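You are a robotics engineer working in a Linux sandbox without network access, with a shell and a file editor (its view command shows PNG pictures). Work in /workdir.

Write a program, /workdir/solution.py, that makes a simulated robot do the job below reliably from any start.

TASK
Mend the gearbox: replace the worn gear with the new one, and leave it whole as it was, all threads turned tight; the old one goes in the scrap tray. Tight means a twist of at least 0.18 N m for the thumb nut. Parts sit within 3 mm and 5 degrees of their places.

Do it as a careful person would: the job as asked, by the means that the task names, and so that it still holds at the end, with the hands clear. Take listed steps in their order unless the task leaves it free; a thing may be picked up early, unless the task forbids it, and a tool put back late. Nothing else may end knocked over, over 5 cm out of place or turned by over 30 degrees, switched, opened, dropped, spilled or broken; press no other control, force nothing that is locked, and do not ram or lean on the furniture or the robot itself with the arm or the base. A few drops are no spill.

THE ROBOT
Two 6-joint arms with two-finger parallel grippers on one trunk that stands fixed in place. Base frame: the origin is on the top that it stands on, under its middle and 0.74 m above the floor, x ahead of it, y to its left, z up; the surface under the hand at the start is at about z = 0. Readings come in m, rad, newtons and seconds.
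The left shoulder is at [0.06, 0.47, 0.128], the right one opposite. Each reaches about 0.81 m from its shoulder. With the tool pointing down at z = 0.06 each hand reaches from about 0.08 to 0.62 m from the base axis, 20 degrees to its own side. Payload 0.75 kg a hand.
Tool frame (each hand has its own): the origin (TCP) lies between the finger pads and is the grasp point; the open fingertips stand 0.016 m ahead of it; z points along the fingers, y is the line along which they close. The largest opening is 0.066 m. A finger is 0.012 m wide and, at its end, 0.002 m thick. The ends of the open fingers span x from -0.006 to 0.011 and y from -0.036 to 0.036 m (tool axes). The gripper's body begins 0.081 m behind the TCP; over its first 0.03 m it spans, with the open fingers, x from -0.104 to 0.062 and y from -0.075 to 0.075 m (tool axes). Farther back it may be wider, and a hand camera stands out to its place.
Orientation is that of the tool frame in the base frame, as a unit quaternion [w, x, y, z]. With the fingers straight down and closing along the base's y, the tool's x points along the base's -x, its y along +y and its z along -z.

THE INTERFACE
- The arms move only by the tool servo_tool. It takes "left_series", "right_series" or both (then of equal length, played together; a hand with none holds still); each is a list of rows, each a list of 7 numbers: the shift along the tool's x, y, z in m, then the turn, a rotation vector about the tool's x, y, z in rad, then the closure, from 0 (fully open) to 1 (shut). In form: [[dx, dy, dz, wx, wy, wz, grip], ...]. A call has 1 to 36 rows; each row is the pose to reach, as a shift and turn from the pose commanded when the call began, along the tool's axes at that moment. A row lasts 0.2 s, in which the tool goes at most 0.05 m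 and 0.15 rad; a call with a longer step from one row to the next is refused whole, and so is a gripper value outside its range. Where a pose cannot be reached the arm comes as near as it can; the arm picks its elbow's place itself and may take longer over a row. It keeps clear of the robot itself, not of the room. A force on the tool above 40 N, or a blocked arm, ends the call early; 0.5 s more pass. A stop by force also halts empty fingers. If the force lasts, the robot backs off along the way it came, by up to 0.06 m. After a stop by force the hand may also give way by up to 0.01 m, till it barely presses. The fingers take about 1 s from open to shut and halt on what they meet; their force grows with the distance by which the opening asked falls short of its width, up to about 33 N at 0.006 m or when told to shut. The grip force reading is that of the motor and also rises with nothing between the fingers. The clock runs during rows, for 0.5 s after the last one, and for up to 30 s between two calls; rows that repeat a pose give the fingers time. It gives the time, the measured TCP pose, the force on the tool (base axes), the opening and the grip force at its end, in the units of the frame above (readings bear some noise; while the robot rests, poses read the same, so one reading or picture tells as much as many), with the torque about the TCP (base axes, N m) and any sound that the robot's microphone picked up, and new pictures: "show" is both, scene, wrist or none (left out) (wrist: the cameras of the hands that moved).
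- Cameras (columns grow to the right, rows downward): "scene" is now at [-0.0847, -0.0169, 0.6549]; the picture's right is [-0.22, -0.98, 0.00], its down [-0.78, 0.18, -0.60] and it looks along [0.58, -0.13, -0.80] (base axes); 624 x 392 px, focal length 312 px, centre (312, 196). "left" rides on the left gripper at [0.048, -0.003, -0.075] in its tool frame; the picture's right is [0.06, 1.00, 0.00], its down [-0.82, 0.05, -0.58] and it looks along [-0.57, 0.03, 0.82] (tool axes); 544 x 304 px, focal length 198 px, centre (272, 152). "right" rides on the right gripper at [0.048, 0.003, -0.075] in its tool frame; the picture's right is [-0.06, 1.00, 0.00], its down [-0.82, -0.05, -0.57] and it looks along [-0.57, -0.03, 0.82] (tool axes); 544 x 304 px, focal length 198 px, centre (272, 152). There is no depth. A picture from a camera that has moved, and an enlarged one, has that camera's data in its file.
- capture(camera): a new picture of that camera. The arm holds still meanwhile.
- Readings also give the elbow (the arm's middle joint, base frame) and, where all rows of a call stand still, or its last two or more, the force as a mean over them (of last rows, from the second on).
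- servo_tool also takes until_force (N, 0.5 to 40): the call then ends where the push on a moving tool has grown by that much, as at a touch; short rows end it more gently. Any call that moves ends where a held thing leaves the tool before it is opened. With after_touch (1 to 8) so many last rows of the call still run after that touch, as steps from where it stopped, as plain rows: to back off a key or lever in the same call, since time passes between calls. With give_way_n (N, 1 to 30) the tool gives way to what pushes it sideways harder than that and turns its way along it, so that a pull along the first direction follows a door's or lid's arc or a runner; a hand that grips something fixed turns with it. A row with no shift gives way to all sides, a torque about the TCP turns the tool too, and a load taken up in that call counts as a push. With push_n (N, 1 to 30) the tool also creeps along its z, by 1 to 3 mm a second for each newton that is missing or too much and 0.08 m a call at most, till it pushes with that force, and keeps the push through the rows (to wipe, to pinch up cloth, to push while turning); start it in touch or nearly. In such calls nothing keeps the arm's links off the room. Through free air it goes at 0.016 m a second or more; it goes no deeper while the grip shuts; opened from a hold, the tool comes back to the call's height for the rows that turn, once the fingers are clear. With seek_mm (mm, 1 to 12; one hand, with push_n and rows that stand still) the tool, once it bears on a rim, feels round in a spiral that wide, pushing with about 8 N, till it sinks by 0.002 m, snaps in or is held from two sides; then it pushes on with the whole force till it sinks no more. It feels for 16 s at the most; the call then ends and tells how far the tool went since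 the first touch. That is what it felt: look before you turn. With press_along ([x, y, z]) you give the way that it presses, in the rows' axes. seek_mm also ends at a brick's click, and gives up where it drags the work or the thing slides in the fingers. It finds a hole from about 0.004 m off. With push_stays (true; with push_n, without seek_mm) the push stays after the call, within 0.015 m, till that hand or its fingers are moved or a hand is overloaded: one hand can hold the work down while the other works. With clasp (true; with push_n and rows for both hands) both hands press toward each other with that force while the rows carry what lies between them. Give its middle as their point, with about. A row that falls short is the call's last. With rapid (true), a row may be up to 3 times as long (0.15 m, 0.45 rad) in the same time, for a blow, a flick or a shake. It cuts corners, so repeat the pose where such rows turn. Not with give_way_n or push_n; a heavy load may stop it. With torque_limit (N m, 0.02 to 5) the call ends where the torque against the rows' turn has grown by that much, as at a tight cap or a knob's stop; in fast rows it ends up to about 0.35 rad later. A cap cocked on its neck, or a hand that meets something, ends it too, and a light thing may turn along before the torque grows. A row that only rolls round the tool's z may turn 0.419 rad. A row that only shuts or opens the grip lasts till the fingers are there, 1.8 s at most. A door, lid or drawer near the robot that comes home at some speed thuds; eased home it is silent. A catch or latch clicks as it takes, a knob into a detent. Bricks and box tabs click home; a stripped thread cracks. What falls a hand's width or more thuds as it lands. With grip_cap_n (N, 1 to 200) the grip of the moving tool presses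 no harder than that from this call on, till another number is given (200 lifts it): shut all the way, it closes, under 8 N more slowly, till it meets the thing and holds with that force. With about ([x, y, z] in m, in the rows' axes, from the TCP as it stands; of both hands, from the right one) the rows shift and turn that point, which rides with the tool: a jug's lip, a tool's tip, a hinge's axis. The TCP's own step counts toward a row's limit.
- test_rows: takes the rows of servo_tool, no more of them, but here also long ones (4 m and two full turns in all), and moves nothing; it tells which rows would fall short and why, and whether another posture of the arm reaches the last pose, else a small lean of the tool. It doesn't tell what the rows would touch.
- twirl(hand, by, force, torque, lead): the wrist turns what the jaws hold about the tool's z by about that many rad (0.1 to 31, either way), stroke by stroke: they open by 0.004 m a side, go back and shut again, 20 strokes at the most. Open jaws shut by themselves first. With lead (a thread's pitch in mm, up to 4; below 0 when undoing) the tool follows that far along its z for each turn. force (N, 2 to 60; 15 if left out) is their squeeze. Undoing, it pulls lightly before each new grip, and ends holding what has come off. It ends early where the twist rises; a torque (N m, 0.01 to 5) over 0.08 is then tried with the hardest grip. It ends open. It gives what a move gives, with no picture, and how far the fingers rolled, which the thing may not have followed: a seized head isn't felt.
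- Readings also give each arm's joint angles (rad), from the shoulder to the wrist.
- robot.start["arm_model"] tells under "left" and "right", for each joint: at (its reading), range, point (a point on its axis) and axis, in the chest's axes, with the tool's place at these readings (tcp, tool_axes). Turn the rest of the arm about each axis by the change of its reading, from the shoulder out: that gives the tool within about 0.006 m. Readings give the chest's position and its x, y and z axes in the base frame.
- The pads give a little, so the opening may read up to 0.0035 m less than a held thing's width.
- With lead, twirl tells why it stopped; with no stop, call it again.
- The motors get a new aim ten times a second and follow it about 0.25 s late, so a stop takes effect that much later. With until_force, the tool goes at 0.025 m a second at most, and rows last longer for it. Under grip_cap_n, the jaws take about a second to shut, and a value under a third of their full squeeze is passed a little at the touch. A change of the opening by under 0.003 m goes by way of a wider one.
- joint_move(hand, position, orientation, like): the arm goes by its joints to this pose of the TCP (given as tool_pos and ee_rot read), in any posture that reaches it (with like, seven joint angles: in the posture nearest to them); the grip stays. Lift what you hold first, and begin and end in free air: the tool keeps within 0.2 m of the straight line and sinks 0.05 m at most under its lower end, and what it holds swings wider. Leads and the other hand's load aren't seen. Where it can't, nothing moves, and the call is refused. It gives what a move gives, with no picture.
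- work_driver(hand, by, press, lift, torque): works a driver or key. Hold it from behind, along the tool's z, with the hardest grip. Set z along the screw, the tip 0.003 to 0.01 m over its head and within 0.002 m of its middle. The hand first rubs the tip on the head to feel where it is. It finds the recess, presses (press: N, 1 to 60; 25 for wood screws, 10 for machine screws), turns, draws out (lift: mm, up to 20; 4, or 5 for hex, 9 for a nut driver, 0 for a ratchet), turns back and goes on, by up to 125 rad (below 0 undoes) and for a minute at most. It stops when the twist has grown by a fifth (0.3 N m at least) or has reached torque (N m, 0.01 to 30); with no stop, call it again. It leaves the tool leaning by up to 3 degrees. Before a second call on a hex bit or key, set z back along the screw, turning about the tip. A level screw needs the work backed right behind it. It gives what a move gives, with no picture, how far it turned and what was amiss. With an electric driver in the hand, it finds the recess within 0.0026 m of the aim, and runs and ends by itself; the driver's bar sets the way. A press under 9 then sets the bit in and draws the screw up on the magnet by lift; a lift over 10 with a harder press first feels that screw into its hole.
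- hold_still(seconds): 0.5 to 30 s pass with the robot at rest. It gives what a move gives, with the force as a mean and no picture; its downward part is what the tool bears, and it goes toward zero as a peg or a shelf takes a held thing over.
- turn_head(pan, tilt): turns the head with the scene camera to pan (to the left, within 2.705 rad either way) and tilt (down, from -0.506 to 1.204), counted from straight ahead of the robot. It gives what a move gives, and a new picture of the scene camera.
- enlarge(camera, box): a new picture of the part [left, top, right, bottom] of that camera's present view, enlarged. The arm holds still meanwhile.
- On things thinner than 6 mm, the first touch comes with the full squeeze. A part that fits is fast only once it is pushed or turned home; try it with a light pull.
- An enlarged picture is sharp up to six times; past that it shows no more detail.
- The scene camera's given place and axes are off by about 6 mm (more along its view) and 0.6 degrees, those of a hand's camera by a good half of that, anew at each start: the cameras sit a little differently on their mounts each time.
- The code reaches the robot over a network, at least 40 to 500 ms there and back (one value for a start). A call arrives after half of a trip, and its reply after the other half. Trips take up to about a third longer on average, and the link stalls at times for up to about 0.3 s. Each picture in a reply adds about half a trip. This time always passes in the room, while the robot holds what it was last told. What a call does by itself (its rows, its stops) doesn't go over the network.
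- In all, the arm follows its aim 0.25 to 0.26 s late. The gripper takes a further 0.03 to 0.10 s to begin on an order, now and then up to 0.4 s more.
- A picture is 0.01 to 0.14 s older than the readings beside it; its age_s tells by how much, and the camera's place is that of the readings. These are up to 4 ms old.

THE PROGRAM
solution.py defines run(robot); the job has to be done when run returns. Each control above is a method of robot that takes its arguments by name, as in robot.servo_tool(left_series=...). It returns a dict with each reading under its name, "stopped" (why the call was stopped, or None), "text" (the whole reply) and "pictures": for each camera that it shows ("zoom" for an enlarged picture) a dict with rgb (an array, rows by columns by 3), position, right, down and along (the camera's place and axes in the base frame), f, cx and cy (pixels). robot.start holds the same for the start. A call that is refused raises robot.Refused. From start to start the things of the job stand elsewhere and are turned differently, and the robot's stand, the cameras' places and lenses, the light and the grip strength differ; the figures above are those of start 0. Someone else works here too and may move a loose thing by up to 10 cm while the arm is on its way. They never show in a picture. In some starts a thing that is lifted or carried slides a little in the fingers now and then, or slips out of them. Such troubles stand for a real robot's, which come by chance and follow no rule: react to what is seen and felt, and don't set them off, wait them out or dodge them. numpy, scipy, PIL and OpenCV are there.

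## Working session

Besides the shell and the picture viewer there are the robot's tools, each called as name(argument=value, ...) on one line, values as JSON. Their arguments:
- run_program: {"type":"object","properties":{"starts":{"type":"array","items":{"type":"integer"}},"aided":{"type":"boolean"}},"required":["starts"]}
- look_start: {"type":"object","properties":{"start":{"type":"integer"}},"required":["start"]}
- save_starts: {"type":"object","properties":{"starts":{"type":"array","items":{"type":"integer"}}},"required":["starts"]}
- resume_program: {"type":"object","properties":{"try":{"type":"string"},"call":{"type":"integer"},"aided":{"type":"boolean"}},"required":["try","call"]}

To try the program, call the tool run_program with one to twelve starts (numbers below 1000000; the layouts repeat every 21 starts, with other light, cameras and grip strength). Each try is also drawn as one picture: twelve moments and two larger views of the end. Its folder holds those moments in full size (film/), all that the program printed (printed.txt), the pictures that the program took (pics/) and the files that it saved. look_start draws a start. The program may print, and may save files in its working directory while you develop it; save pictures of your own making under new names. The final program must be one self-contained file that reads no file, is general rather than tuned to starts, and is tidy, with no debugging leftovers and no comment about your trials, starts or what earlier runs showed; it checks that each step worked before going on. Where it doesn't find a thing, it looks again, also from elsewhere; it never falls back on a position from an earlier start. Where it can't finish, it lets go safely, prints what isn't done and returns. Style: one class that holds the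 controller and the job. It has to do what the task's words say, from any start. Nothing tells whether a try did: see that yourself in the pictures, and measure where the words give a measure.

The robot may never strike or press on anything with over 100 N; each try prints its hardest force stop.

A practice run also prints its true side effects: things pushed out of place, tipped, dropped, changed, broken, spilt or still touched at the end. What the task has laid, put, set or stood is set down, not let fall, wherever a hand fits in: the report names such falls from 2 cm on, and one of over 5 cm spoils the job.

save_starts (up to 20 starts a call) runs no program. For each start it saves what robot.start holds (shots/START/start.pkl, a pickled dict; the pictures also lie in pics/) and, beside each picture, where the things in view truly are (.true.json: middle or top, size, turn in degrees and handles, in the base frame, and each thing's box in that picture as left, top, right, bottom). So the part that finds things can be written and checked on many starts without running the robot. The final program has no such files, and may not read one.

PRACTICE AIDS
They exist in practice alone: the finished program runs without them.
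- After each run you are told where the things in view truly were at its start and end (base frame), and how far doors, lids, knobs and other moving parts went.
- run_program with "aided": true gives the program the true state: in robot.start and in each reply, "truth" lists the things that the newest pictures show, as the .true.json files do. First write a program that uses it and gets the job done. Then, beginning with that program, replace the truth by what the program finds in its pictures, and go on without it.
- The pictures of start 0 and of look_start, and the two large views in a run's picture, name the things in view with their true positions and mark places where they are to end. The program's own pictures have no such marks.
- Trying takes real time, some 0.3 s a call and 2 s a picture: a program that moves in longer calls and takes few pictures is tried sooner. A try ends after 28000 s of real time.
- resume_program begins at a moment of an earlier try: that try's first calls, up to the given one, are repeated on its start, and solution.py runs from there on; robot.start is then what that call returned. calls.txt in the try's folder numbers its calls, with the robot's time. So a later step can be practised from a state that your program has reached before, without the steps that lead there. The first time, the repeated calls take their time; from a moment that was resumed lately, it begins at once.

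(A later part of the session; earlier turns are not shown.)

```bash
cd /workdir; cat src/e_job.py
```

```text
    # ---------------------------------------------------------------- looking with a hand

    def seat(self, name, height=0.0):
        return self.place["housing"] @ frame(PARTS[name]["seat"] + height * UP, self.turned[name] * UP)

    def set_housing(self, pose):
        self.place["housing"] = pose
        for name, height in self.fitted.items():
            self.place[name] = self.seat(name, height)

    def carried(self, hand):
        return self.tool(hand) @ self.held[hand][1]

    def load(self, hand):
        """The solids of what the hand holds, in the base frame."""
        if hand not in self.held:
            return []
        return [apply(self.carried(hand), points) for points in PARTS[self.held[hand][0]]["solids"]]

    def level(self, hand, pose, noise=0.012):
        """Learns the arm's error from a thing seen at pose that stands level on the table. Gives its new pose."""
        before, turn = self.tool(hand), np.cross(pose[:3, 2], UP)
        self.learn_error(hand, [2, 3, 4], np.r_[-pose[2, 3], turn[:2]], (0.002, noise, noise), pose[:3, 3])
        self.trust_reading(hand)
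        return self.tool(hand) @ inv(before) @ pose

    def match_housing(self, view, spread, hidden=()):
        edges, solids = list(HOUSING["edges"]), []
        for name, height in self.fitted.items():
            seat = PARTS[name]["seat"] + height * UP
            edges += [rows + np.r_[seat, 0, 0, 0, 0] for rows in PARTS[name]["edges"]]
            solids += [points + seat for points in PARTS[name]["solids"]]
        hulls = self.hulls["housing"] + [faces(points) for points in solids]
        return self.match(view, np.vstack(edges), hulls, self.place["housing"], spread, hidden)

    def see_housing(self, spread=(0.004, 0.003, 0.002, 0.04)):
        view = self.look("left", apply(self.place["housing"], prism(oblong(-0.075, 0.08, 0.042), 0.012, 0.06)))
        pose, share = self.best(lambda spread: self.match_housing(view, spread, self.load("left")),
                                [np.multiply(spread, (wide, 1 + wide / 4, 1, 1)) for wide in (1, 1.1, 2.5)], 0.62)
        if share < 0.42:
            raise RuntimeError("the housing is not where it was seen")
        self.set_housing(pose)
        return view

    def survey_housing(self, spread=(0.012, 0.008, 0.07, 0.08)):
        """Looks at the whole housing from above and learns the arm's error there."""
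        self.travel("left", self.place["housing"] @ frame((0.04, 0, 0.105)) @ FLIP)
        view = self.see_housing(spread)
        pose = self.place["housing"]
        seen = self.level("left", pose)
        self.set_housing(frame(apply(seen, 0.04 * UP) - 0.04 * UP, yaw(seen) * UP))
        view["pose"] = self.place["housing"] @ inv(pose) @ view["pose"]
        return view

    def see_fitted(self, name, view):
        """Measures a part in the housing. Gives its pose relative to its seat."""
        spread = (0.002, 0.012, 0.02, 0.08 if name == "cover" else PARTS[name]["pitch"] / 2)
        pose, share = self.match_shape(view, name, self.seat(name, self.fitted[name] + 0.002), spread)
        if share < 0.35:
            self.slipped[name] = self.place.pop(name)
            del self.fitted[name]
            raise RuntimeError(f"the {name} is not in the housing")
        return inv(self.seat(name)) @ pose

    def see_part(self, hand, name, spread):
        view = self.look(hand, self.surround(name, self.place[name], 0.006 + spread[0]))
        pose, share = self.best(lambda spread: self.match_shape(view, name, self.place[name], spread),
                                [np.multiply(spread, wide) for wide in (1, 1.1, 1.6)], 0.65)
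        if share < 0.42:
            del self.place[name]
            raise RuntimeError(f"the {name} is not where it was seen")
        self.place[name] = pose

    def holds(self, hand, name):
        return abs(self.gap(hand) + 0.001 - PARTS[name]["width"]) < 0.004

    def see_grasp(self, hand):
        """Measures how the held part sits in the fingers."""
        name, guess = self.held[hand][0], self.carried(hand)
        if not self.holds(hand, name):
            raise RuntimeError(f"the {name} has left the fingers")
        view = self.look(hand, self.surround(name, guess, 0.005))
        pose, share = self.best(lambda spread: self.match_shape(view, name, guess, spread),
                                [(0.003, 0.005, 0.04, 0.14), (0.005, 0.007, 0.12, 0.14), (0.01, 0.01, 0.35, 0.14)], 0.74)
        if share < 0.4:
            raise RuntimeError(f"the {name} does not sit well in the fingers")
        self.held[hand] = name, inv(self.tool(hand)) @ pose

    # ---------------------------------------------------------------- picking and placing

    def grasp_pose(self, hand, name, pose, roll=0.0):
        """The tool's pose for gripping a part: along its axis if that is in reach, else leaned."""
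        part = PARTS[name]
        toward = self.place["housing"] if name in self.fitted else self.facing(hand, pose[:3, 3])
        turn = yaw(inv(pose) @ toward) + roll
        if name in ("cover", "thumb nut"):
            turn -= wrap(turn, part["pitch"])
        tool = pose @ spin(turn) @ frame(np.multiply(part["hold"], (-1, 0, 1))) @ FLIP
        for angle in np.arange(0, 0.8, 0.05):
            leaned = self.leaned(hand, tool, angle)
            if self.reaches(hand, shifted(leaned, 0.03 * UP + 0.003 * self.outward(hand, tool[:3, 3]))):
                return leaned
        raise RuntimeError(f"the {name} is out of reach")

    def roomiest_roll(self, hand, name):
        def room(roll):
            goal = self.grasp_pose(hand, name, self.place[name], roll)
            return min(0.015, self.clearance(hand, self.joints_for(hand, goal), [name])) - 0.002 * abs(roll)

        return 0.0 if name in self.fitted or name == "cover" else max(np.arange(-1.5, 1.6, 0.5), key=room)

    def seek(self, name):
        """Finds a part that has slipped from the fingers or was moved: back on its shaft, or elsewhere."""
        last = self.slipped.get(name)
        if last is not None and norm((last - self.seat(name))[:2, 3]) < 0.02:
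            spread = (0.002, 0.012, 0.03, min(0.1, PARTS[name]["pitch"] / 2) + 0.05)
            pose, share = self.match_shape(self.survey_housing(), name, self.seat(name, 0.008), spread)
            if share > 0.5:
                self.fitted[name] = max(0.0, (inv(self.seat(name)) @ pose)[2, 3])
                self.set_housing(self.place["housing"])
        if name not in self.place:
            self.locate(name)
        self.slipped.pop(name, None)

    def pick(self, hand, name):
        """Grips a part that lies on the table or sits in the housing, and lifts it free."""
        if hand in self.held:
            return
        if name not in self.place:
            self.seek(name)
        part, fitted = PARTS[name], name in self.fitted
        self.jaws(hand, part["width"] + 0.024)
        if fitted:
            pose = self.see_fitted(name, self.survey_housing())
            self.turned[name] += 0 if name == "cover" else yaw(pose)
            self.turned["new gear"] = self.turned["worn gear"]
            self.set_housing(self.place["housing"])
        else:
            above = self.grasp_pose(hand, name, self.place[name], self.roomiest_roll(hand, name))
            self.travel(hand, above @ frame((0.035 if name == "cover" else 0.01, 0, -0.05)))
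            if self.arms[hand]["mount_fit"] < 0.65:
                self.calibrate(hand)
                self.jaws(hand, part["width"] + 0.024)
            self.see_part(hand, name, (0.018, 0.012, 0.1, 0.14))
        roll = self.roomiest_roll(hand, name)
        self.travel(hand, self.grasp_pose(hand, name, self.place[name], roll) @ frame((0, 0, -0.02)))
        for spread in ((0.004, 0.003, 0.03, 0.06), (0.002, 0.002, 0.02, 0.04)):
            if fitted:
                self.see_housing()
            else:
                self.see_part(hand, name, spread)
            self.settle(hand, self.grasp_pose(hand, name, self.place[name], roll))
        self.jaws(hand, 0, force=28)
        if not self.holds(hand, name):
            raise RuntimeError(f"the fingers missed the {name}")
        grasp = inv(self.tool(hand)) @ self.place.pop(name)
        self.held[hand] = name, shifted(grasp, (0, -apply(grasp, part["hold"][2] * UP)[1], 0))
        clear = 0.072 - part["seat"][2] if name == "cover" else part["entry"]
        self.rise(hand, clear + 0.012 - self.fitted.pop(name) if fitted else 0.03, 0.008)
        self.see_grasp(hand)

    def touch_down(self, hand, goal):
        """Lowers what the hand holds to goal and on until it rests on something."""
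        for depth in np.arange(0.006, 0.035, 0.005):
            self.slide(hand, shifted(goal, -depth * UP), 0.006, touch=True)
            if self.tool(hand)[2, 3] - (goal[2, 3] - depth) > 0.005:
                return
        raise RuntimeError("no support was felt")

    def release(self, hand, lift=0.03):
        name = self.held[hand][0]
        self.place[name] = self.carried(hand)
        del self.held[hand]
        self.jaws(hand, PARTS[name]["width"] + 0.016)
        self.rise(hand, lift, 0.012)

    def standing(self, hand, spot):
        """The tool's pose that stands the held part upright on the table."""
        grasp = self.held[hand][1]
        return self.facing(hand, spot) @ spin(-yaw(inv(grasp))) @ inv(grasp)

    def free_spots(self, name):
        """The spots in the left hand's reach at which the table is bare for a part, nearest to the housing first."""
        room = cv2.distanceTransform(self.see_table()["bare"].astype(np.uint8), cv2.DIST_L2, 5) * 0.002
        spots = GRID[::7, ::7][room[::7, ::7] > 0.036]
        reach = norm((spots - self.shoulder("left"))[:, :2], axis=1)
        spots = spots[(reach > 0.24) & (reach < 0.56)]
        for spot in sorted(spots, key=lambda spot: norm(spot - self.place["housing"][:3, 3])):
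            corners = apply(self.facing("left", spot), np.vstack(PARTS[name]["solids"]))
            cells = np.clip((GRID[0, 0] - corners)[:, :2] / 0.002, 0, np.array(room.shape) - 1).astype(int)
            if room[cells[:, 0], cells[:, 1]].min() > 0.012:
                yield spot

    def right_hand_room(self, spot):
        """How well the right hand gets at a gear that stands at a spot."""
        try:
            goal = self.grasp_pose("right", "worn gear", frame(spot))
        except RuntimeError:
            return -1.0
        room = min(self.clearance("right", self.joints_for("right", goal @ frame(back)), ["worn gear"], False)
                   for back in ((0, 0, 0), (0.01, 0, -0.05)))
        return min(room, 0.035) - 0.02 * tilt(goal @ FLIP)

    def park(self, relay=False):
        """Stands the part in the left hand on the table; for a relay, where the right hand takes it best."""
        name, options = self.held["left"][0], []
        for spot in self.free_spots(name):
            goal = self.standing("left", spot)
            if self.reaches("left", shifted(goal, 0.05 * UP)):
                room = min(self.clearance("left", self.joints_for("left", goal)), 0.019)
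                if room > 0:
                    options.append((min(room + 0.015, self.right_hand_room(spot)) if relay else room, spot))
                if room > 0.018 and not relay:
                    break
        if not options:
            raise RuntimeError(f"there is no room on the table for the {name}")
        _, spot = max(options, key=lambda option: option[0])
        self.travel("left", shifted(self.standing("left", spot), 0.015 * UP))
        self.see_grasp("left")
        self.touch_down("left", self.standing("left", spot))
        self.release("left")
        self.place[name] = frame((*self.place[name][:2, 3], 0), yaw(self.place[name]) * UP)

    def tray_pose(self, hand, grasp=FLIP @ frame(np.multiply(GEAR["hold"], (1, 0, -1)))):
        """The tool's pose that lays a gear into the tray with most room round the arm, and that room."""
        tray, options = self.place["tray"][:3, 3], [(-1.0, None)]
        corners = apply(grasp, np.vstack(GEAR["solids"]))
        for lean in np.arange(0, 1.0, 0.08):
            for back in (0, 0.012):
                pose = self.leaned(hand, self.facing(hand, tray) @ FLIP, lean)
                middle = tray - back * self.outward(hand, tray) - apply(pose @ grasp, 0.005 * UP)
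                pose = shifted(pose, (*middle[:2], 0.004 - apply(pose, corners)[:, 2].min()))
                if self.reaches(hand, shifted(pose, 0.04 * UP)) and tilt(pose @ grasp) < 0.75:
                    room = min(self.clearance(hand, self.joints_for(hand, shifted(pose, height * UP)), ["tray"], False)
                               for height in (0, 0.04))
                    options.append((min(room, 0.03) - 0.01 * tilt(pose @ grasp) - 0.2 * back, pose))
        return max(options, key=lambda option: option[0])

    def lay_in_tray(self, hand):
        for seen in (False, True):
            room, goal = self.tray_pose(hand, self.held[hand][1])
            if room < -0.012:
                raise RuntimeError("the tray is out of reach")
            self.travel(hand, shifted(goal, 0.04 * UP))
            self.see_grasp(hand)
            if not seen:
                self.see_tray(hand)
        self.touch_down(hand, goal)
        self.release(hand, 0.04)

    def see_tray(self, hand):
        view, guess = self.look(hand), self.place.pop("tray")
        pose, share = self.best(lambda spread: self.match_shape(view, "tray", guess, spread, self.load(hand)),
                                [np.multiply((0.025, 0.012, 0.1, 0.1), wide) for wide in (0.6, 1, 1.4)], 0.6)
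        if share < 0.35:
            raise RuntimeError("the tray is not where it was seen")
        self.place["tray"] = frame((*pose[:2, 3], 0), yaw(pose) * UP)

    # ---------------------------------------------------------------- moving the housing

    def in_reach(self, housing):
        return self.reaches("left", shifted(housing @ frame(0.132 * UP) @ FLIP, 0.003 * self.outward("left", housing[:3, 3])))

    def working_place(self):
        """The nearest free place of the housing at which the left hand can work on it from straight above."""
        housing, options = self.place["housing"], []
        outline = loop(oblong(-0.155, 0.072, 0.036), 0.01, 0.008)[:, :3]
        others = [name for name in self.place if name not in ("housing", *self.fitted)]
        for way in np.arange(0, 2 * np.pi, 0.15):
            for length in np.arange(0.012, 0.08, 0.004):
                pose = shifted(housing, length * np.array([np.cos(way), np.sin(way), 0]))
                if (pose - housing)[:3, 3] @ self.outward("left", pose[:3, 3]) < 0 and self.in_reach(
                        shifted(pose, 0.006 * self.outward("left", pose[:3, 3]))):
                    options.append((min(self.distances(apply(pose, outline), others).min(), 0.018) - 0.2 * length, pose))
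                    break
        if not options:
            raise RuntimeError("the gearbox is out of reach")
< truncated lines 278-280 >
...sing(self, goal):
        """Grips the closed gearbox by the near end of its cover and slides it over the table."""
        grip = frame((0.045, 0, 0.056)) @ FLIP
        self.jaws("left", self.OPENING)
        self.survey_housing()
        self.travel("left", shifted(self.place["housing"] @ grip, 0.03 * UP))
        for _ in range(2):
            self.see_housing()
            self.settle("left", self.place["housing"] @ grip)
        self.jaws("left", 0, force=20)
        if not self.holds("left", "cover"):
            raise RuntimeError("the fingers missed the gearbox")
        grip = inv(self.place["housing"]) @ self.tool("left")
        for _ in range(2):
            miss = offset(goal @ grip, self.tool("left")) * (1, 1, 0, 0, 0, 1)
            self.slide("left", moved(self.tool("left"), miss), 0.006, touch=True)
        self.set_housing(self.tool("left") @ inv(grip))
        self.jaws("left", self.OPENING)
        self.rise("left", 0.035, 0.012)
        self.survey_housing()

    # ---------------------------------------------------------------- the thread

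    def roll(self, to, step=0.41, sink=0.0, **options):
        """Rolls the left wrist to a joint reading; a higher one undoes the thread."""
        arm = self.arms["left"]
        turn = (to - self.q["left"][5]) * np.sign(arm["axes"][5] @ arm["tool"][:3, 2])
        shares = np.linspace(0, 1, int(abs(turn) / step) + 2)[1:]
        rows = [[0, 0, sink * share, 0, 0, turn * share, arm["closure"]] for share in shares.tolist()]
        self.note(self.robot.servo_tool(left_series=rows, **options))

    def grip_nut(self, roll, force):
        """Rolls the open hand back, centres it on the stud and grips the nut."""
        self.jaws("left", 0.042)
        self.roll(roll)
        self.set_housing(self.place["housing"])
        turn = yaw(inv(self.place["thumb nut"]) @ self.tool("left"))
        self.settle("left", self.place["thumb nut"] @ frame(PARTS["thumb nut"]["hold"], turn * UP) @ FLIP)
        self.jaws("left", 0, force=force)
        if not self.holds("left", "thumb nut"):
            raise RuntimeError("the fingers missed the thumb nut")

    def recentre(self):
        """Looks at the gearbox again from above the nut. Gives the nut's height above its seat."""
        self.jaws("left", 0.048)
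        self.roll(0)
        return self.see_fitted("thumb nut", self.see_housing((0.005, 0.003, 0.002, 0.15)))[2, 3]

    def straddle_nut(self):
        self.jaws("left", 0.048)
        self.survey_housing()
        self.travel("left", self.place["housing"] @ frame((0, 0, 0.1)) @ FLIP)
        self.see_housing()
        self.settle("left", self.place["thumb nut"] @ frame(PARTS["thumb nut"]["hold"]) @ spin(-self.turned["thumb nut"]) @ FLIP)
        self.see_housing()

    def unscrew(self):
        """Turns the nut until it has left its thread and lies loose on the stud."""
        self.straddle_nut()
        for stroke in range(8):
            self.grip_nut(-2.9 if stroke else 0, 15 if stroke else 25)
            self.roll(2.9, 0.41 if stroke else 0.2)
            self.fitted["thumb nut"] = min(0.006, self.fitted["thumb nut"] + 0.00085)
            if stroke in (0, 3, 7):
                height = self.recentre()
        self.rise("left", 0.02)
        if height < 0.0045:
            self.fitted["thumb nut"] = max(0.0, height)
            raise RuntimeError("the thumb nut has not come loose")

    def twist(self):
        return self.reading["left_torque"][2] - np.median(self.idle_twist or [0.05])

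    def tighten(self):
        """Turns the nut on in small steps. Tells whether it became tight."""
        self.grip_nut(1.5, 200)
        twists = [0.0]
        while len(twists) < 30 and (len(twists) < 8 or np.mean(twists[-3:]) > 0.06):
            self.roll(self.q["left"][5] - 0.05)
            twists.append(self.twist())
            if min(twists[-2:]) > self.TWIST - 0.02 and np.mean(twists[-2:]) > self.TWIST:
                return True
        return False

    def screw_on(self):
        """Runs the nut down the stud and turns it tight."""
        self.straddle_nut()
        for stroke in range(14):
            self.grip_nut(2.9, 10)
            if self.fitted["thumb nut"] > 0.005:
                self.trim("left", self.tool("left")[:3, 3], -0.004 * UP, lifter=1, touch=True)
            self.roll(-2.9, 0.3, 0.001, torque_limit=0.1)
            resisted = self.reading["stopped"] or self.twist() > 0.08
            if not resisted:
                self.idle_twist.append(self.reading["left_torque"][2])
                self.fitted["thumb nut"] = max(0.0, self.fitted["thumb nut"] - 0.0009)
            if resisted or stroke % 3 == 2:
                self.fitted["thumb nut"] = float(np.clip(self.recentre(), 0, 0.006))
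            if resisted and self.fitted["thumb nut"] < 0.003 and self.tighten():
                self.recentre()
                self.rise("left", 0.03)
                return
        raise RuntimeError("the thumb nut does not become tight")

    # ---------------------------------------------------------------- putting parts in

    def height(self):
        """How far the held part is above its seat."""
        return apply(inv(self.seat(self.held["left"][0])), self.carried("left")[:3, 3])[2]

    def over_seat(self, height):
        """The tool's pose that has the held part at this height above its seat."""
        name, grasp = self.held["left"]
        pose = self.seat(name, height)
        turn = yaw(inv(self.place["housing"]) @ pose @ inv(grasp))
        if name != "double gear" or abs(turn) > 0.6:
            pose = pose @ spin(wrap(turn, PARTS[name]["pitch"]) - turn)
        return pose @ inv(grasp)

    def bore(self):
        """The mouth of the held part's bore, in the tool frame."""
        name, grasp = self.held["left"]
        return apply(grasp, (0, 0, 0.043 if name == "cover" else 0))

    def align(self, height, aside=(0, 0, 0)):
        """Centres the held part over its shaft, or over a point a little aside of it."""
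        for _ in range(3):
            self.settle("left", shifted(self.over_seat(height), aside), self.bore(), 0.0028)
            self.see_grasp("left")
            if self.held["left"][0] != "cover":
                self.see_housing()
            miss = apply(self.over_seat(height), self.bore()) + aside - apply(self.tool("left"), self.bore())
            if norm(miss[:2]) < 0.001:
                return

    def lower(self, height):
        """Lowers the held part along its shaft towards a height, and gives the height that it reaches.

        A short way is left to the shoulder, whose turn moves the tool almost straight down."""
        name, way = self.held["left"][0], (height - self.height()) * UP
        if norm(way) < 0.02:
            self.trim("left", apply(self.tool("left"), self.bore()), way, lifter=1, touch=True)
        else:
            self.slide("left", shifted(self.tool("left"), way), 0.006, touch=True)
        if not self.holds("left", name):
            raise RuntimeError(f"the {name} has left the fingers")
        return self.height()

    def enter(self, name):
        """Gets the held part's bore onto its shaft. Where it lands on the tip, it is lifted and tried again."""
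        entry = PARTS[name]["entry"]
        for way in ((0, 0), (0, 0), (1, 0), (-1, 0), (0, 1), (0, -1), (2, 0), (-2, 0)):
            self.align(entry + 0.006, 0.0013 * self.place["housing"][:3, :2] @ way)
            if any(self.lower(entry - 0.008) < entry - 0.0035 for _ in range(2)):
                return
            self.rise("left", entry + 0.008 - self.height(), 0.008)
        raise RuntimeError(f"the {name} does not go onto its shaft")

    def mesh(self, name):
        """Presses the held gear down. Where its teeth land on those of its neighbours, it is lifted and turned."""
        for turn in np.diff((0, 1, -1, 0.5, -0.5, 2, -2, 1.5, -1.5, 0.25, -0.75)) * PARTS[name]["pitch"]:
            if self.lower(-0.005) < 0.006:
                return
            self.rise("left", 0.007, 0.004)
            self.trim("left", apply(self.tool("left"), self.bore()), np.zeros(3), turn)
        raise RuntimeError(f"the {name} does not mesh")

    def glance_at_housing(self):
        """Looks past the cover, which hides the housing from above, whether the housing still stands where it did."""
        known = self.place["housing"]
        self.travel("left", shifted(self.over_seat(0.08), apply(spin(yaw(known)), (0.03, -0.09, 0))))
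        self.see_housing((0.012, 0.006, 0.04, 0.06))
        seen = self.place["housing"]
        self.set_housing(known)
        return norm((seen - known)[:2, 3]) < 0.016

    def fit(self, name):
        """Slides the held part onto its shaft, down to its seat; the nut, as far as its thread."""
        if name == "cover" and not self.glance_at_housing():
            raise RuntimeError("the housing has been moved")
        self.travel("left", self.over_seat(0.085 - PARTS[name]["seat"][2]))
        self.see_grasp("left")
        if name == "cover":
            self.align(0.04)
        else:
            self.see_housing((0.008, 0.005, 0.002, 0.06))
        self.enter(name)
        if name == "thumb nut":
            self.lower(0.002)
        elif name == "cover":
            self.lower(-0.005)
        else:
            self.mesh(name)
        height = self.height()
        self.release("left")
        self.fitted[name] = 0.006 if name == "thumb nut" else height * (height > 0.006)
        self.set_housing(self.place["housing"])

    # ---------------------------------------------------------------- the job

    def bring_into_reach(self):
        if not self.in_reach(self.place["housing"]):
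            self.move_housing(self.working_place())
        if not self.in_reach(self.place["housing"]):
            raise RuntimeError("the gearbox is out of reach")

    def take_out(self, name):
        if name not in self.place and "left" not in self.held:
            self.seek(name)
        if name in self.fitted or "left" in self.held:
            self.pick("left", name)
            self.park(relay=name == "worn gear")

    def put_in(self, name):
        highest = 0.008 if name == "thumb nut" else 0.003
        if name not in self.place and "left" not in self.held:
            self.seek(name)
        if self.fitted.get(name, 1.0) > highest:
            self.pick("left", name)
            self.fit(name)
        pose = self.see_fitted(name, self.see_housing() if name == "double gear" else self.survey_housing())
        if pose[2, 3] > highest or name == "cover" and abs(yaw(pose)) > 0.06:
            self.fitted[name] = max(pose[2, 3], highest + 0.0001)
            raise RuntimeError(f"the {name} does not sit in its place")

    def scrap(self):
        """Lays the worn gear into the tray, with the hand that has more room there."""
        name = "worn gear"
        if not self.held:
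            for hand in self.HANDS:
                self.retire(hand)
            self.look_again("cup", "tray", name)
        for thing in ("tray", name):
            if thing not in self.place and not (self.held and thing == name):
                self.locate(thing)
        hand = max(self.HANDS, key=lambda hand: self.tray_pose(hand)[0] + 0.004 * (hand == "left"))
        if hand == "right" and hand not in self.held:
            if self.held or self.right_hand_room(self.place[name][:3, 3]) < 0.003:
                self.pick("left", name)
                self.park(relay=True)
            self.retire("left")
        hand = next(iter(self.held), hand)
        self.pick(hand, name)
        self.lay_in_tray(hand)
        spot = apply(self.place.pop(name), 0.005 * UP) * (1, 1, 0) + 0.003 * UP
        pose, share = self.identify(hand, name, spot)
        if share < 0.35 or np.any(np.abs(apply(inv(self.place["tray"]), pose[:3, 3])) > (0.045, 0.035, 0.02)):
            raise RuntimeError("the worn gear was not seen in the tray")
        self.retire(hand)

    def recover(self):
        """Takes stock of what the hands hold, and lifts them clear."""
        for hand in self.HANDS:
            if hand in self.held and not self.holds(hand, self.held[hand][0]):
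                self.slipped[self.held[hand][0]] = self.carried(hand)
                del self.held[hand]
            if hand not in self.held and self.arms[hand]["closure"] == 1:
                self.jaws(hand, max(self.gap(hand), 0.02) + 0.016)
            lowest = (self.carried(hand) if hand in self.held else self.tool(hand) @ frame(0.016 * UP))[2, 3]
            if lowest < 0.08:
                raised = self.lifted(hand, self.q[hand], self.tool(hand)[2, 3] + 0.084 - lowest)
                self.slide(hand, self.tool(hand, raised), 0.01)

    def attempt(self, step, *arguments):
        """Runs a step, and after any trouble takes stock and runs it again."""
        for tries_left in range(4, -1, -1):
            try:
                return step(*arguments)
            except (RuntimeError, self.robot.Refused) as trouble:
                if not tries_left:
                    raise
                print(f"Trying again, as {trouble}.")
                self.recover()

    def give_up(self):
        """Sets down what the hands hold and takes them away."""
        for hand in self.HANDS:
            try:
                self.recover()
                if hand in self.held and hand == "left":
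                    self.park()
                elif hand in self.held:
                    self.touch_down(hand, self.standing(hand, self.tool(hand)[:3, 3] * (1, 1, 0)))
                    self.release(hand)
                self.retire(hand)
            except (RuntimeError, self.robot.Refused) as trouble:
                print(f"The {hand} hand stays where it is, as {trouble}.")

    def put_back(self):
        if norm((self.place["housing"] - self.first_place)[:2, 3]) > 0.02:
            self.move_housing(self.first_place)

    def run(self):
        steps = [("finding the things", self.survey), ("bringing the gearbox into reach", self.bring_into_reach),
                 ("undoing the thumb nut", self.unscrew)]
        steps += [(f"taking out the {name}", self.take_out, name)
                  for name in ("thumb nut", "cover", "double gear", "worn gear")]
        steps += [(f"putting in the {name}", self.put_in, name)
                  for name in ("new gear", "double gear", "cover", "thumb nut")]
        steps += [("tightening the thumb nut", self.screw_on), ("putting the gearbox back", self.put_back),
                  ("scrapping the worn gear", self.scrap)]
        for done, (_, *step) in enumerate(steps):
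            try:
                self.attempt(*step)
            except (RuntimeError, self.robot.Refused) as trouble:
                self.give_up()
                print(f"Stopped, as {trouble}. Not done: {', '.join(step[0] for step in steps[done:])}.")
                return
        print("The gearbox is mended and tight, and the worn gear lies in the scrap tray.")
```

```bash
cd /workdir; cat src/z_dev.py; cat mk.sh; cat tools/full.txt; cat tools/ed.py; cat tools/lg.sh; cat tools/sf.py
```

```text
# ======================================================================== development only
import pickle, time, os
np.set_printoptions(precision=2, suppress=True, linewidth=200)


LOG = open('log.txt', 'w', buffering=1)
def log(*a): print(*a, file=LOG)


class Spy:
    def __init__(s, robot):
        s.r, s.start, s.n, s.truth, s.Refused = robot, robot.start, 0, {}, robot.Refused
        s.see(robot.start)

    def see(s, r):
        for t in r.get('truth') or []:
            if 'centre' in t: s.truth[t['name']] = t

    def __getattr__(s, k):
        def f(**a):
            r = getattr(s.r, k)(**a); s.n += 1; s.see(r)
            if r.get('stopped'): log(f'   #{s.n} STOP', r['stopped'][:150])
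            snd = [l for l in r.get('text', '').split('\n') if 'sound' in l or 'heard' in l]
            if snd: log(f'   #{s.n}', snd)
            return r
        return f


class Dev(GearboxMender):
    def __init__(s, robot, state=None):
        s.fits = []; s.tag = ''
        if state: s.robot = Spy(robot); s.restore(state)
        else: super().__init__(Spy(robot))

    def say(s, *a): log(f'#{s.robot.n} t{s.reading["time_s"]:.0f}', *a)

    def match(s, view, edges, hulls, guess, spread, hidden=()):
        pose, share = super().match(view, edges, hulls, guess, spread, hidden)
        if s.__dict__.get('quiet'): return pose, share
        c = edges[:, :3].mean(0); d = inv(guess) @ pose
        s.say('   fit', s.tag, (apply(d, c) - c) * 1e3, np.degrees(offset(d, np.eye(4))[3:]), round(float(share), 2))
        s.fits.append(dict(n=s.robot.n, tag=s.tag, view={k: (v.astype(np.uint8) if k == 'rgb' else v) for k, v in view.items() if k != 'tone'}, edges=edges, hulls=hulls, guess=guess, spread=spread, hidden=hidden, pose=pose, share=share, fitted=dict(s.fitted)))
        s.tag = ''
        return pose, share

    def match_shape(s, view, name, *a, **k):
        s.tag = name + (' held' if any(h[0] == name for h in s.held.values()) else ''); return super().match_shape(view, name, *a, **k)

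    def match_housing(s, *a, **k):
        s.tag = 'housing'; return super().match_housing(*a, **k)

    def settle(s, hand, goal, point=(0, 0, 0), *a, **k):
        n = s.robot.n; super().settle(hand, goal, point, *a, **k); p = s.tool(hand)
        s.say('   settle', s.robot.n - n, (apply(p, point) - apply(goal, point)) * 1e3, np.degrees(offset(p, goal)[3:]))

    def roll(s, to, *a, **k):
        super().roll(to, *a, **k); r = s.reading
        if s.arms['left']['closure'] > .9: s.say('   roll', round(to, 2), round(s.q['left'][5], 3), 'gap', s.gap('left'), 'F', r['left_ft_force'], 'T', r['left_torque'], 'at', apply(inv(s.place['housing']), s.tool('left')[:3, 3]) * 1e3)

    def see_grasp(s, hand):
        super().see_grasp(hand); g = s.held[hand][1]
        s.say('   grasp', s.held[hand][0], g[:3, 3] * 1e3, 'axis', np.degrees(g[:2, 2]), 'gap', s.gap(hand))

    def report(s, name):
        d = inv(s.seat(name)) @ s.tool('left') @ s.held['left'][1]; r = s.reading
        s.say('   at', name, d[:3, 3] * 1e3, np.degrees(offset(d, np.eye(4))[3:]), 'F', r['left_ft_force'], 'T', r['left_torque'])

    def tell(s, *names):
        for n in names:
            t = s.robot.truth.get(n)
            if t: log('      truth', n, t['centre'], t['yaw'], t['tilt'])

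    def dump(s, name='fits'):
        pickle.dump(s.fits, open('fits.pkl', 'wb'))

    def keep(s, name):
        pickle.dump({k: v for k, v in s.__dict__.items() if k not in ('robot', 'fits')}, open(f'state_{name}.pkl', 'wb'))

    def restore(s, f):
        s.__dict__.update(pickle.load(open(f, 'rb'))); s.note(s.robot.start)

    def route(s, hand, a, b):
        r = super().route(hand, a, b); s.say('   route', hand, round(r[0] * 1e3), 'top', round(max(s.tool(hand, q)[2, 3] for q in r[1]) * 1e3), 'to', s.tool(hand, b)[:3, 3] * 1e3); return r

    def identify(s, camera, name, spot, table=None):
        s.quiet = True; r = super().identify(camera, name, spot, table); s.quiet = False
        s.say('   identify', camera, name, spot[:2] * 1e3, r[0][:3, 3] * 1e3, round(np.degrees(yaw(r[0]))), 'tilt', round(np.degrees(tilt(r[0]))), round(float(r[1]), 2)); return r

    def tray_pose(s, hand, *a):
        r = super().tray_pose(hand, *a); s.say('   tray_pose', hand, round(r[0] * 1e3), r[1] is not None and round(np.degrees(tilt(r[1] @ FLIP)))); return r

    def play(s, hand, path, touch=False, **o):
        path = list(path); q0 = s.q[hand].copy(); l0 = s.arms[hand]['lag'].copy(); p0 = s.tool(hand)[:3, 3]
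        r = super().play(hand, path, touch, **o)
        if s.__dict__.get('joints'):
            s.say('      want', ((path[-1] - q0) * 1e3).round(1), 'got', ((s.q[hand] - q0) * 1e3).round(1), 'lag', (s.arms[hand]['lag'] * 1e3).round(1), 'miss', (apply(inv(s.facing(hand, p0)), s.tool(hand)[:3, 3]) - apply(inv(s.facing(hand, p0)), s.tool(hand, path[-1])[:3, 3])) * 1e3)
        return r

    def lower(s, h):
        n = s.held['left'][0]; d = inv(s.seat(n)) @ s.tool('left') @ s.held['left'][1]; s.say('   before', n, apply(d, (0, 0, .043 if n == 'cover' else 0)) * 1e3)
        r = super().lower(h); s.report(s.held['left'][0]); return r

    def see_fitted(s, name, view):
        d = super().see_fitted(name, view); s.say('   seen', name, d[:3, 3] * 1e3, np.degrees(offset(d, np.eye(4))[3:])); return d

    def attempt(s, step, *a):
        def logged(*a):
            s.say('STEP', step.__name__, *a)
            try: return step(*a)
            except Exception as e:
                s.say('TROUBLE', repr(e)); raise
            finally:
                s.tell('drive housing', 'thumb nut', 'gear cover', 'blue double gear', 'worn gear', 'gear', 'paper cup')
        r = super().attempt(logged, *a); s.keep(step.__name__ + ''.join(a).replace(' ', '')); return r
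cat /workdir/src/[a-y]_*.py /workdir/src/z_dev.py - > /workdir/solution.py


def run(robot):
    s = Dev(robot)
    try: s.run()
    finally: s.dump()
import re
H,B,C,S,J,Z=('/workdir/src/'+f for f in ('a_head.py','b_arm.py','c_eye.py','d_survey.py','e_job.py','z_dev.py'))
def sub(f,a,b):
    s=open(f).read(); assert s.count(a)==1,(f,a,s.count(a)); open(f,'w').write(s.replace(a,b))
def method(f,name,text):
    """replaces a method (with its decorator kept) by text"""
    s=open(f).read(); m=list(re.finditer(r'^    def '+name+r'\(.*?(?=^    def |^    @|^    # ---|\Z)',s,re.S|re.M)); assert len(m)==1,(name,len(m))
    tail=s[m[0].end():]; open(f,'w').write(s[:m[0].start()]+(text.strip('\n')+'\n\n' if text.strip() else '')+tail)
for d in "$@"; do echo "== $d"; grep -E "STEP|TROUBLE|STOP|heard|tray_pose| at [ndct]" runs/$d/log.txt | grep -v " roll " | sed -e 's/; the commanded pose is now the measured one//' -e 's/ F \[.*//' | cut -c1-130; done
exec(open('/workdir/tools/off.py').read())
# usage: sf.py cols scale run:call[:k] ...
ims=[];C={}
for a in sys.argv[3:]:
    run,n,*k=a.split(':'); F=C.setdefault(run,None) or getfits(run); C[run]=F
    ims.append(show([f for f in F if f['n']==int(n)][int(k[0]) if k else -1],float(sys.argv[2])))
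sheet(ims,int(sys.argv[1]))
```

```bash
cd /workdir; sed -n 272,284p src/e_job.py; cat tools/off.py; cat tools/sv.py; ls runs | tail -20; ls shots | tr '\n' ' '
```

```text
                if (pose - housing)[:3, 3] @ self.outward("left", pose[:3, 3]) < 0 and self.in_reach(
                        shifted(pose, 0.006 * self.outward("left", pose[:3, 3]))):
                    options.append((min(self.distances(apply(pose, outline), others).min(), 0.018) - 0.2 * length, pose))
                    break
        if not options:
            raise RuntimeError("the gearbox is out of reach")
        return max(options, key=lambda option: option[0])[1]

    def move_housing(self, goal):
        """Grips the closed gearbox by the near end of its cover and slides it over the table."""
        grip = frame((0.045, 0, 0.056)) @ FLIP
        self.jaws("left", self.OPENING)
        self.survey_housing()
"""offline helpers: loads the sources, fake robot"""
import sys,pickle,json,glob,time
from PIL import Image
exec(''.join(open(f).read() for f in sorted(glob.glob('/workdir/src/[a-y]_*.py'))))
np.set_printoptions(precision=4,suppress=True,linewidth=200)
class Fake:
    def __init__(s,start): s.start=start
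def loadpic(f):
    p=json.load(open(f.replace('.png','.json'))); p['rgb']=np.array(Image.open(f).convert('RGB')); return p
def overlay(view,edges,pose,hulls=None,sc=1.5,gain=1.3,hidden=()):
    im=np.clip(255*(np.asarray(view['rgb'],float)/255.*gain)**0.7,0,255).astype(np.uint8)
    m=GearboxMender.unhidden(view,[*view['fingers'],*hidden]); im[...,2]=np.where(m>0,im[...,2],np.minimum(im[...,2].astype(int)+40,255))
    im=cv2.resize(im,None,fx=sc,fy=sc,interpolation=cv2.INTER_CUBIC)
    if hulls: edges=GearboxMender.visible(edges,hulls,apply(inv(pose),view['pose'][:3,3]))
    for u in project(view,apply(pose,edges[:,:3])):
        if abs(u).max()<5000: cv2.circle(im,tuple(np.round((u*sc-.5)*16).astype(int)),16,(255,0,0),-1,cv2.LINE_AA,4)
    return im
def sheet(ims,cols,out='/tmp/m.png'):
    h=max(i.shape[0] for i in ims); w=max(i.shape[1] for i in ims); rows=(len(ims)+cols-1)//cols
    M=np.zeros((rows*h,cols*w,3),np.uint8)
    for k,i in enumerate(ims): M[k//cols*h:k//cols*h+i.shape[0],k%cols*w:k%cols*w+i.shape[1]]=i
    Image.fromarray(M).save(out)
def bundle(obs,groups,names,fixed=(),rounds=3,span=.0007,verbose=True):
    """obs: list of [view, pose, hulls, hidden]; groups: list of edge arrays. Solves outward and z offsets per group."""
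    K=len(groups); par=np.zeros((K,2)); M=GearboxMender
    base=np.vstack([np.c_[g,np.full(len(g),k)] for k,g in enumerate(groups)])
    for rnd in range(rounds):
        A=np.zeros((2*K,2*K)); b=np.zeros(2*K); parts=[]; cnt=np.zeros((K,2)); rs=[[] for _ in range(K)]
        e=base.copy(); out=np.cross(e[:,3:6],UP); gi=e[:,7].astype(int); e[:,:3]+=out*par[gi,:1]+UP*par[gi,1:]
        for o in obs:
            v,T,hs,hid=o; mask=M.unhidden(v,[*v['fingers'],*hid]); s=M.visible(e,hs,apply(inv(T),v['pose'][:3,3]))
            if len(o)>4: pass
            s=s[sample(mask,project(v,apply(T,s[:,:3]))[None])[0]>.99]
            sc=v['f']/norm(T[:3,3]-v['pose'][:3,3]); reach=max(3,round(span*sc)); px,n,J=M.imaged(v,s[:,:7],T)
            r=M.edge_offsets(v,s[:,:7],px,n,reach,int(np.clip(.0014*sc,2,12))); g=s[:,7].astype(int); ok=np.isfinite(r)
            np.add.at(cnt[:,0],g,1); np.add.at(cnt[:,1],g[ok&(np.abs(np.nan_to_num(r))<max(.8,.0002*sc))],1)
            r,J,s,g=r[ok],J[ok],s[ok],g[ok]; B=np.zeros((len(r),2*K))
            for k in range(K): rs[k]+=list(r[g==k]/sc*1e3)
            B[np.arange(len(r)),2*g]=(J[:,:3]*(np.cross(s[:,3:6],UP)@T[:3,:3].T)).sum(1); B[np.arange(len(r)),2*g+1]=J[:,:3]@T[:3,2]
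            soft=max(.6,.25*reach); w=.3/(soft*(1+(r/soft)**2))**2; C=inv((J.T*w)@J+np.diag([1/.01**2]*3+[1/.1**2]*3)); JB=(J.T*w)@B; Jr=(J.T*w)@r
            A+=(B.T*w)@B-JB.T@C@JB; b+=(B.T*w)@r-JB.T@C@Jr; parts.append((C,JB,Jr))
        sig=np.array([[1e-6 if n+'.'+c in fixed else 4e-4 for c in 'nz'] for n in names]).ravel()
        d=np.linalg.solve(A+np.diag(1/sig**2),b-par.ravel()/sig**2); par+=d.reshape(K,2)
        for o,(C,JB,Jr) in zip(obs,parts): o[1]=moved(o[1],C@(Jr-JB@d))
    sd=np.sqrt(np.diag(inv(A+np.diag(1/sig**2)))).reshape(K,2)
    for k,n in enumerate(names): print(f'{n:10s} out {par[k,0]*1e3:6.2f} z {par[k,1]*1e3:6.2f}  sd {sd[k,0]*1e3:.2f} {sd[k,1]*1e3:.2f} seen {int(cnt[k,0])} share {cnt[k,1]/max(cnt[k,0],1):.2f} mad {np.median(np.abs(rs[k])) if rs[k] else 0:.2f}')
    return par
def getfits(run):
    F=pickle.load(open(f'/workdir/runs/{run}/fits.pkl','rb'))
    for f in F:
        v=f['view']; v['rgb']=v['rgb'].astype(np.float32); v['tone']=np.log(v['rgb'].mean(2)+12)
    return F
def show(f,sc=1,pose=None,gain=1.3,edges=None):
    im=overlay(f['view'],f['edges'] if edges is None else edges,f['pose'] if pose is None else pose,f['hulls'],sc,gain,f['hidden']).copy()
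    cv2.putText(im,f"#{f['n']} {f['tag']} {f['share']:.2f}",(5,15),0,.5,(0,255,0),1,cv2.LINE_AA); return im
exec(open('/workdir/tools/off.py').read())
TN={'gearbox':'thumb nut','tray':'scrap tray','cup':'paper cup','leaflet':'leaflet','new gear':'gear'}
def truth_of(n):
    T=json.load(open(glob.glob(f'/workdir/shots/{n}/pics/*scene.true.json')[0])) if glob.glob(f'/workdir/shots/{n}/pics/*scene.true.json') else None
    return T
class Off(GearboxMender):
    def look(s,camera,points=None):
        v=s.lenses[camera]
        if points is None: return v
        for k in ('gear','zoom'):
            if k in s.P:
                w=s.as_view(s.P[k]); u=project(w,points)
                if k=='gear' and abs(u.mean(0)-(312,196)).max()<110 and np.ptp(u[:,0])<400: s.last=w; return w
                if k=='zoom' and u.min()>0 and (u<(624,392)).all(): v=w
        size=np.array(v['tone'].shape[::-1]); px=np.clip(project(v,points),0,size)
        k=np.clip((np.ptp(px,axis=0)/size).max(),1/3,1); half=size/2*k; mid=np.clip((px.min(0)+px.max(0))/2,half,size-half)
        o=mid-half; A=np.array([[1/k,0,(-o[0]+.5)/k-.5],[0,1/k,(-o[1]+.5)/k-.5]])
        rgb=cv2.warpAffine(v['rgb'],A,tuple(size),flags=cv2.INTER_CUBIC).clip(0,255)
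        s.last=dict(v,rgb=rgb,tone=np.log(rgb.mean(2)+12),f=v['f']/k,centre=(v['centre']-o)/k); return s.last
    def identify(s,*a):
        r=super().identify(*a); s.tries.append((r[1],r[0],s.last)); return r
def cases():
    for f in sorted(glob.glob('/workdir/runs/01[78]_*/scene.pkl')):
        D=pickle.load(open(f,'rb')); m=Off(Fake(D['start'])); m.lenses['scene']=m.as_view(D['P']['mid']); m.P=D['P']
        yield f.split('start')[1].split('/')[0],m,D
018_start60
019_start0
019_start22
020_start22
021_start0
021_start101
022_start0
022_start101
023_start0
023_start101
024_start0
024_start101
025_start0
025_start34
026_start19
026_start26
026_start27
026_start30
027_start19
027_start27
0 1 10 11 12 13 14 15 17 18 19 2 3 5 6 8 9 
```

View /workdir/start0/pics/000_scene.png

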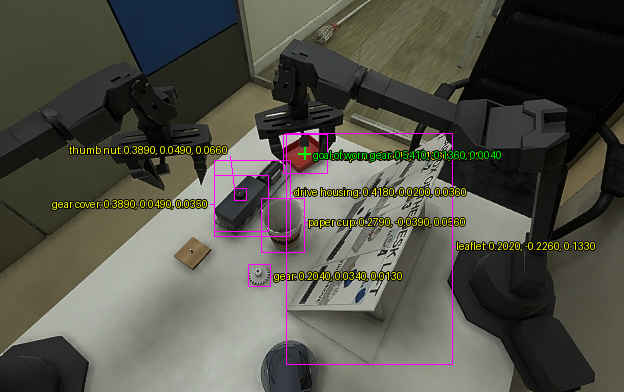

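```bash
cd /workdir; for d in 024_start0 024_start101 025_start0 025_start34 026_start19 026_start26 026_start27 026_start30; do echo "== $d"; grep -E " (before|at) cover|seen cover" runs/$d/log.txt | sed -e 's/ F \[.*//' | cut -c1-100; done
```

```text
== 024_start0
== 024_start101
== 025_start0
#98 t180    seen cover [-0.53 -0.03 -0.15] [-0.03 -0.41  0.03]
#234 t380    at cover [1.38 0.13 6.04] [ 0.05 -1.21  0.22]
#235 t381    at cover [-0.05 -0.09 -0.46] [ 0.07 -1.57  0.58]
#240 t387    seen cover [0.15 0.   0.09] [-0.    0.06  0.01]
== 025_start34
#101 t180    seen cover [-0.01 -0.03  0.04] [-0.04 -0.05 -0.01]
#273 t401    at cover [ 1.14 -0.37  5.64] [-0.1  -1.38  0.01]
#274 t402    at cover [-0.49  0.26 -0.27] [-0.09 -1.37  0.1 ]
#279 t408    seen cover [-0.34  0.03 -0.06] [ 0.06 -0.25  0.03]
== 026_start19
#99 t218    seen cover [0.16 0.1  0.1 ] [ 0.13 -0.14  0.01]
#285 t512    at cover [-1.63 -1.33 13.83] [ 0.98 -0.98  0.11]
#286 t514    at cover [-3.1  -0.98 13.75] [ 1.16 -0.8   0.47]
#293 t523    at cover [ 1.04  1.02 13.77] [ 1.2  -0.58 -0.27]
#294 t524    at cover [ 0.41  1.82 13.97] [ 1.19 -0.57 -0.37]
#299 t531    at cover [ 1.17 -0.12 13.95] [-0.3  -0.9   0.23]
#300 t533    at cover [ 0.75  0.08 13.96] [-0.33 -0.79  0.6 ]
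#305 t540    at cover [-2.95  0.68 13.91] [-0.32 -0.43  0.13]
#306 t541    at cover [-3.03  1.11 13.9 ] [-0.28 -0.54 -0.23]
#311 t548    at cover [-1.01  2.01 13.54] [-0.41 -2.07 -0.11]
#312 t550    at cover [-2.92  2.64 13.63] [-0.38 -2.18 -0.25]
#317 t556    at cover [-0.31 -1.4  13.99] [ 0.06 -0.39 -0.03]
#318 t558    at cover [-0.52 -1.28 13.97] [ 0.2  -0.46  0.23]
#323 t565    at cover [ 2.3   0.27 13.7 ] [ 0.5  -2.08  0.35]
#324 t566    at cover [-0.52  0.94 13.94] [ 0.6  -1.68  0.61]
#329 t573    at cover [-3.07  0.55 13.84] [ 0.14 -1.    0.24]
#330 t575    at cover [-3.05  0.52 13.71] [-0.   -1.29  0.35]
#342 t595    at cover [ 0.15  0.67 13.98] [-0.22 -0.41  0.2 ]
#343 t596    at cover [ 0.03  0.59 13.99] [-0.33 -0.44  0.31]
#348 t603    at cover [-0.46  0.11 13.78] [-0.51 -0.64 -0.01]
#349 t605    at cover [-1.35  0.2  13.99] [-0.62 -0.68  0.11]
#355 t613    at cover [ 1.82  0.68 13.96] [-0.16 -0.54 -0.05]
#356 t614    at cover [ 1.54  0.89 13.94] [-0.02 -0.61  0.1 ]
#360 t620    at cover [-3.16 -0.15 13.67] [-0.12 -0.64  0.47]
#361 t621    at cover [-3.33  0.41 13.65] [ 0.02 -0.71  0.58]
#367 t629    at cover [-0.34  1.68 13.71] [ 0.14 -1.69  0.21]
#368 t631    at cover [-1.94  1.84 13.93] [ 0.21 -1.54  0.33]
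#373 t638    at cover [-1.25 -0.54 13.88] [-0.17 -0.39  0.32]
#374 t639    at cover [-3.07  0.14 13.93] [-0.06  0.01  0.57]
#381 t649    at cover [ 2.58  0.31 13.92] [ 0.47 -1.01  0.16]
#382 t650    at cover [ 1.9   0.7  13.93] [ 0.44 -0.9   0.42]
#387 t657    at cover [-3.16  0.29 14.01] [ 0.02 -0.57  0.18]
#388 t658    at cover [-3.24  0.48 14.  ] [-0.06 -0.72  0.08]
#399 t677    at cover [ 0.1   1.1  13.81] [ 0.05 -0.47  0.05]
#400 t679    at cover [-0.5   1.69 14.01] [ 0.37 -0.37  0.27]
#404 t685    at cover [-0.25  0.98 13.69] [ 0.15 -0.82  0.05]
#405 t686    at cover [-2.46  1.44 13.71] [ 0.22 -0.67  0.05]
#410 t693    at cover [ 0.01  0.32 13.81] [-0.02 -0.49  0.41]
#411 t695    at cover [-0.86  0.31 13.73] [-0.05 -0.38  0.52]
#415 t700    at cover [-2.31  0.08 13.91] [-0.12 -0.71 -0.2 ]
#416 t702    at cover [-3.15  0.34 13.83] [-0.15 -0.6   0.06]
#421 t709    at cover [-0.4   2.34 13.79] [ 0.05 -1.95 -0.45]
#422 t710    at cover [-1.5   2.32 13.62] [-0.02 -1.73 -0.31]
#427 t717    at cover [-1.03 -1.31 14.  ] [-0.14 -0.39  0.4 ]
#428 t719    at cover [-1.56 -1.2  14.01] [-0.07 -0.24  0.39]
#433 t725    at cover [ 3.86  0.65 13.89] [ 0.28 -2.17 -0.21]
#434 t727    at cover [ 2.94  1.12 13.8 ] [ 0.35 -2.03 -0.68]
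#441 t736    at cover [-2.28 -0.58 14.  ] [-0.34 -0.62  0.16]
#442 t738    at cover [-2.44 -0.29 13.98] [-0.09 -0.65  0.05]
#457 t762    at cover [ 0.58 -0.16 13.75] [-0.36 -0.66 -0.22]
#458 t764    at cover [ 0.22 -0.18 13.76] [-0.36 -0.66 -0.22]
#462 t769    at cover [-0.95  0.46 13.86] [-0.31 -0.78  0.25]
#463 t771    at cover [-1.52  0.54 13.86] [-0.31 -0.78  0.04]
#469 t779    at cover [ 1.6   0.75 13.73] [ 0.16 -0.64 -0.12]
#470 t780    at cover [ 1.44  1.04 13.71] [ 0.41 -0.68 -0.23]
#474 t786    at cover [-1.94  0.58 13.76] [ 0.23 -0.54  0.51]
#475 t787    at cover [-2.59  1.01 13.95] [ 0.27 -0.65  1.13]
#481 t796    at cover [-0.03  2.04 13.62] [ 0.29 -1.58  0.04]
#482 t797    at cover [-0.6   2.15 13.64] [ 0.26 -1.47  0.04]
#488 t805    at cover [ 0.31 -1.05 13.82] [-0.26 -0.89 -0.21]
#489 t807    at cover [ 0.07 -0.8  13.82] [-0.04 -0.82  0.04]
#494 t814    at cover [ 3.25  0.5  13.8 ] [ 0.51 -2.07  0.27]
#495 t815    at cover [ 2.45  1.01 13.9 ] [ 0.52 -2.07  0.52]
#500 t822    at cover [-3.01  0.67 13.65] [-0.06 -0.76  0.3 ]
#501 t824    at cover [-3.02  0.72 13.63] [-0.09 -1.02  0.53]
#513 t844    at cover [-0.37  0.31 13.9 ] [-0.   -0.36  0.46]
#514 t845    at cover [-0.94  0.39 13.91] [-0.04 -0.25  0.82]
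#519 t852    at cover [-0.26  0.77 13.83] [-0.02 -0.92  0.  ]
#520 t854    at cover [-1.42  1.02 13.95] [ 0.05 -0.78  0.22]
#526 t862    at cover [ 0.99  0.01 13.9 ] [-0.01 -0.31  0.1 ]
#527 t863    at cover [ 0.64  0.11 13.9 ] [-0.01 -0.31  0.35]
#531 t869    at cover [-2.08 -0.34 13.93] [-0.14 -0.29  0.36]
#532 t870    at cover [-2.8  -0.42 14.03] [-0.14 -0.29  0.62]
#538 t878    at cover [ 0.34  1.5  13.79] [ 0.05 -1.17  0.  ]
#539 t880    at cover [-0.76  1.71 13.71] [-0.09 -1.1   0.26]
#544 t887    at cover [-0.15 -1.41 13.62] [-0.12 -0.26  0.24]
#545 t888    at cover [-0.31 -1.47 13.6 ] [-0.15 -0.52  0.1 ]
#552 t897    at cover [ 2.7  -0.31 13.78] [ 0.02 -0.57 -0.02]
#553 t899    at cover [ 2.05  0.09 13.8 ] [ 0.09 -0.43  0.2 ]
#557 t904    at cover [-3.31 -0.59 13.84] [-0.18 -0.57  0.37]
#558 t906    at cover [-3.26 -0.52 13.84] [-0.47 -0.79  0.38]
== 026_start26
#100 t196    seen cover [1.11 0.04 0.1 ] [ 0.04 -0.28  0.01]
#244 t396    at cover [0.07 0.15 5.39] [ 0.04 -0.84 -0.23]
#245 t397    at cover [-1.26 -0.74 -1.36] [-0.17 -0.93 -0.15]
#250 t403    seen cover [ 1.9  -0.24  1.  ] [-0.07  0.9   0.29]
== 026_start27
#126 t228    seen cover [0.51 0.05 0.16] [ 0.06  0.24 -0.01]
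#401 t558    at cover [0.03 0.33 9.62] [-0.14 -0.61  0.25]
#402 t560    at cover [-1.36 -0.36 -0.68] [-0.42 -0.84  0.26]
#407 t565    seen cover [1.55 0.06 0.41] [0.11 0.59 0.02]
== 026_start30
#124 t240    seen cover [-0.46 -0.01 -0.12] [ 0.01 -0.34  0.02]
#287 t491    at cover [ 1.26 -1.01  5.65] [-0.43 -1.47  0.2 ]
#288 t492    at cover [-1.46 -0.66  0.58] [-0.54 -0.9   0.19]
#293 t498    seen cover [-0.22 -0.04 -0.08] [-0.03 -0.08  0.01]
```

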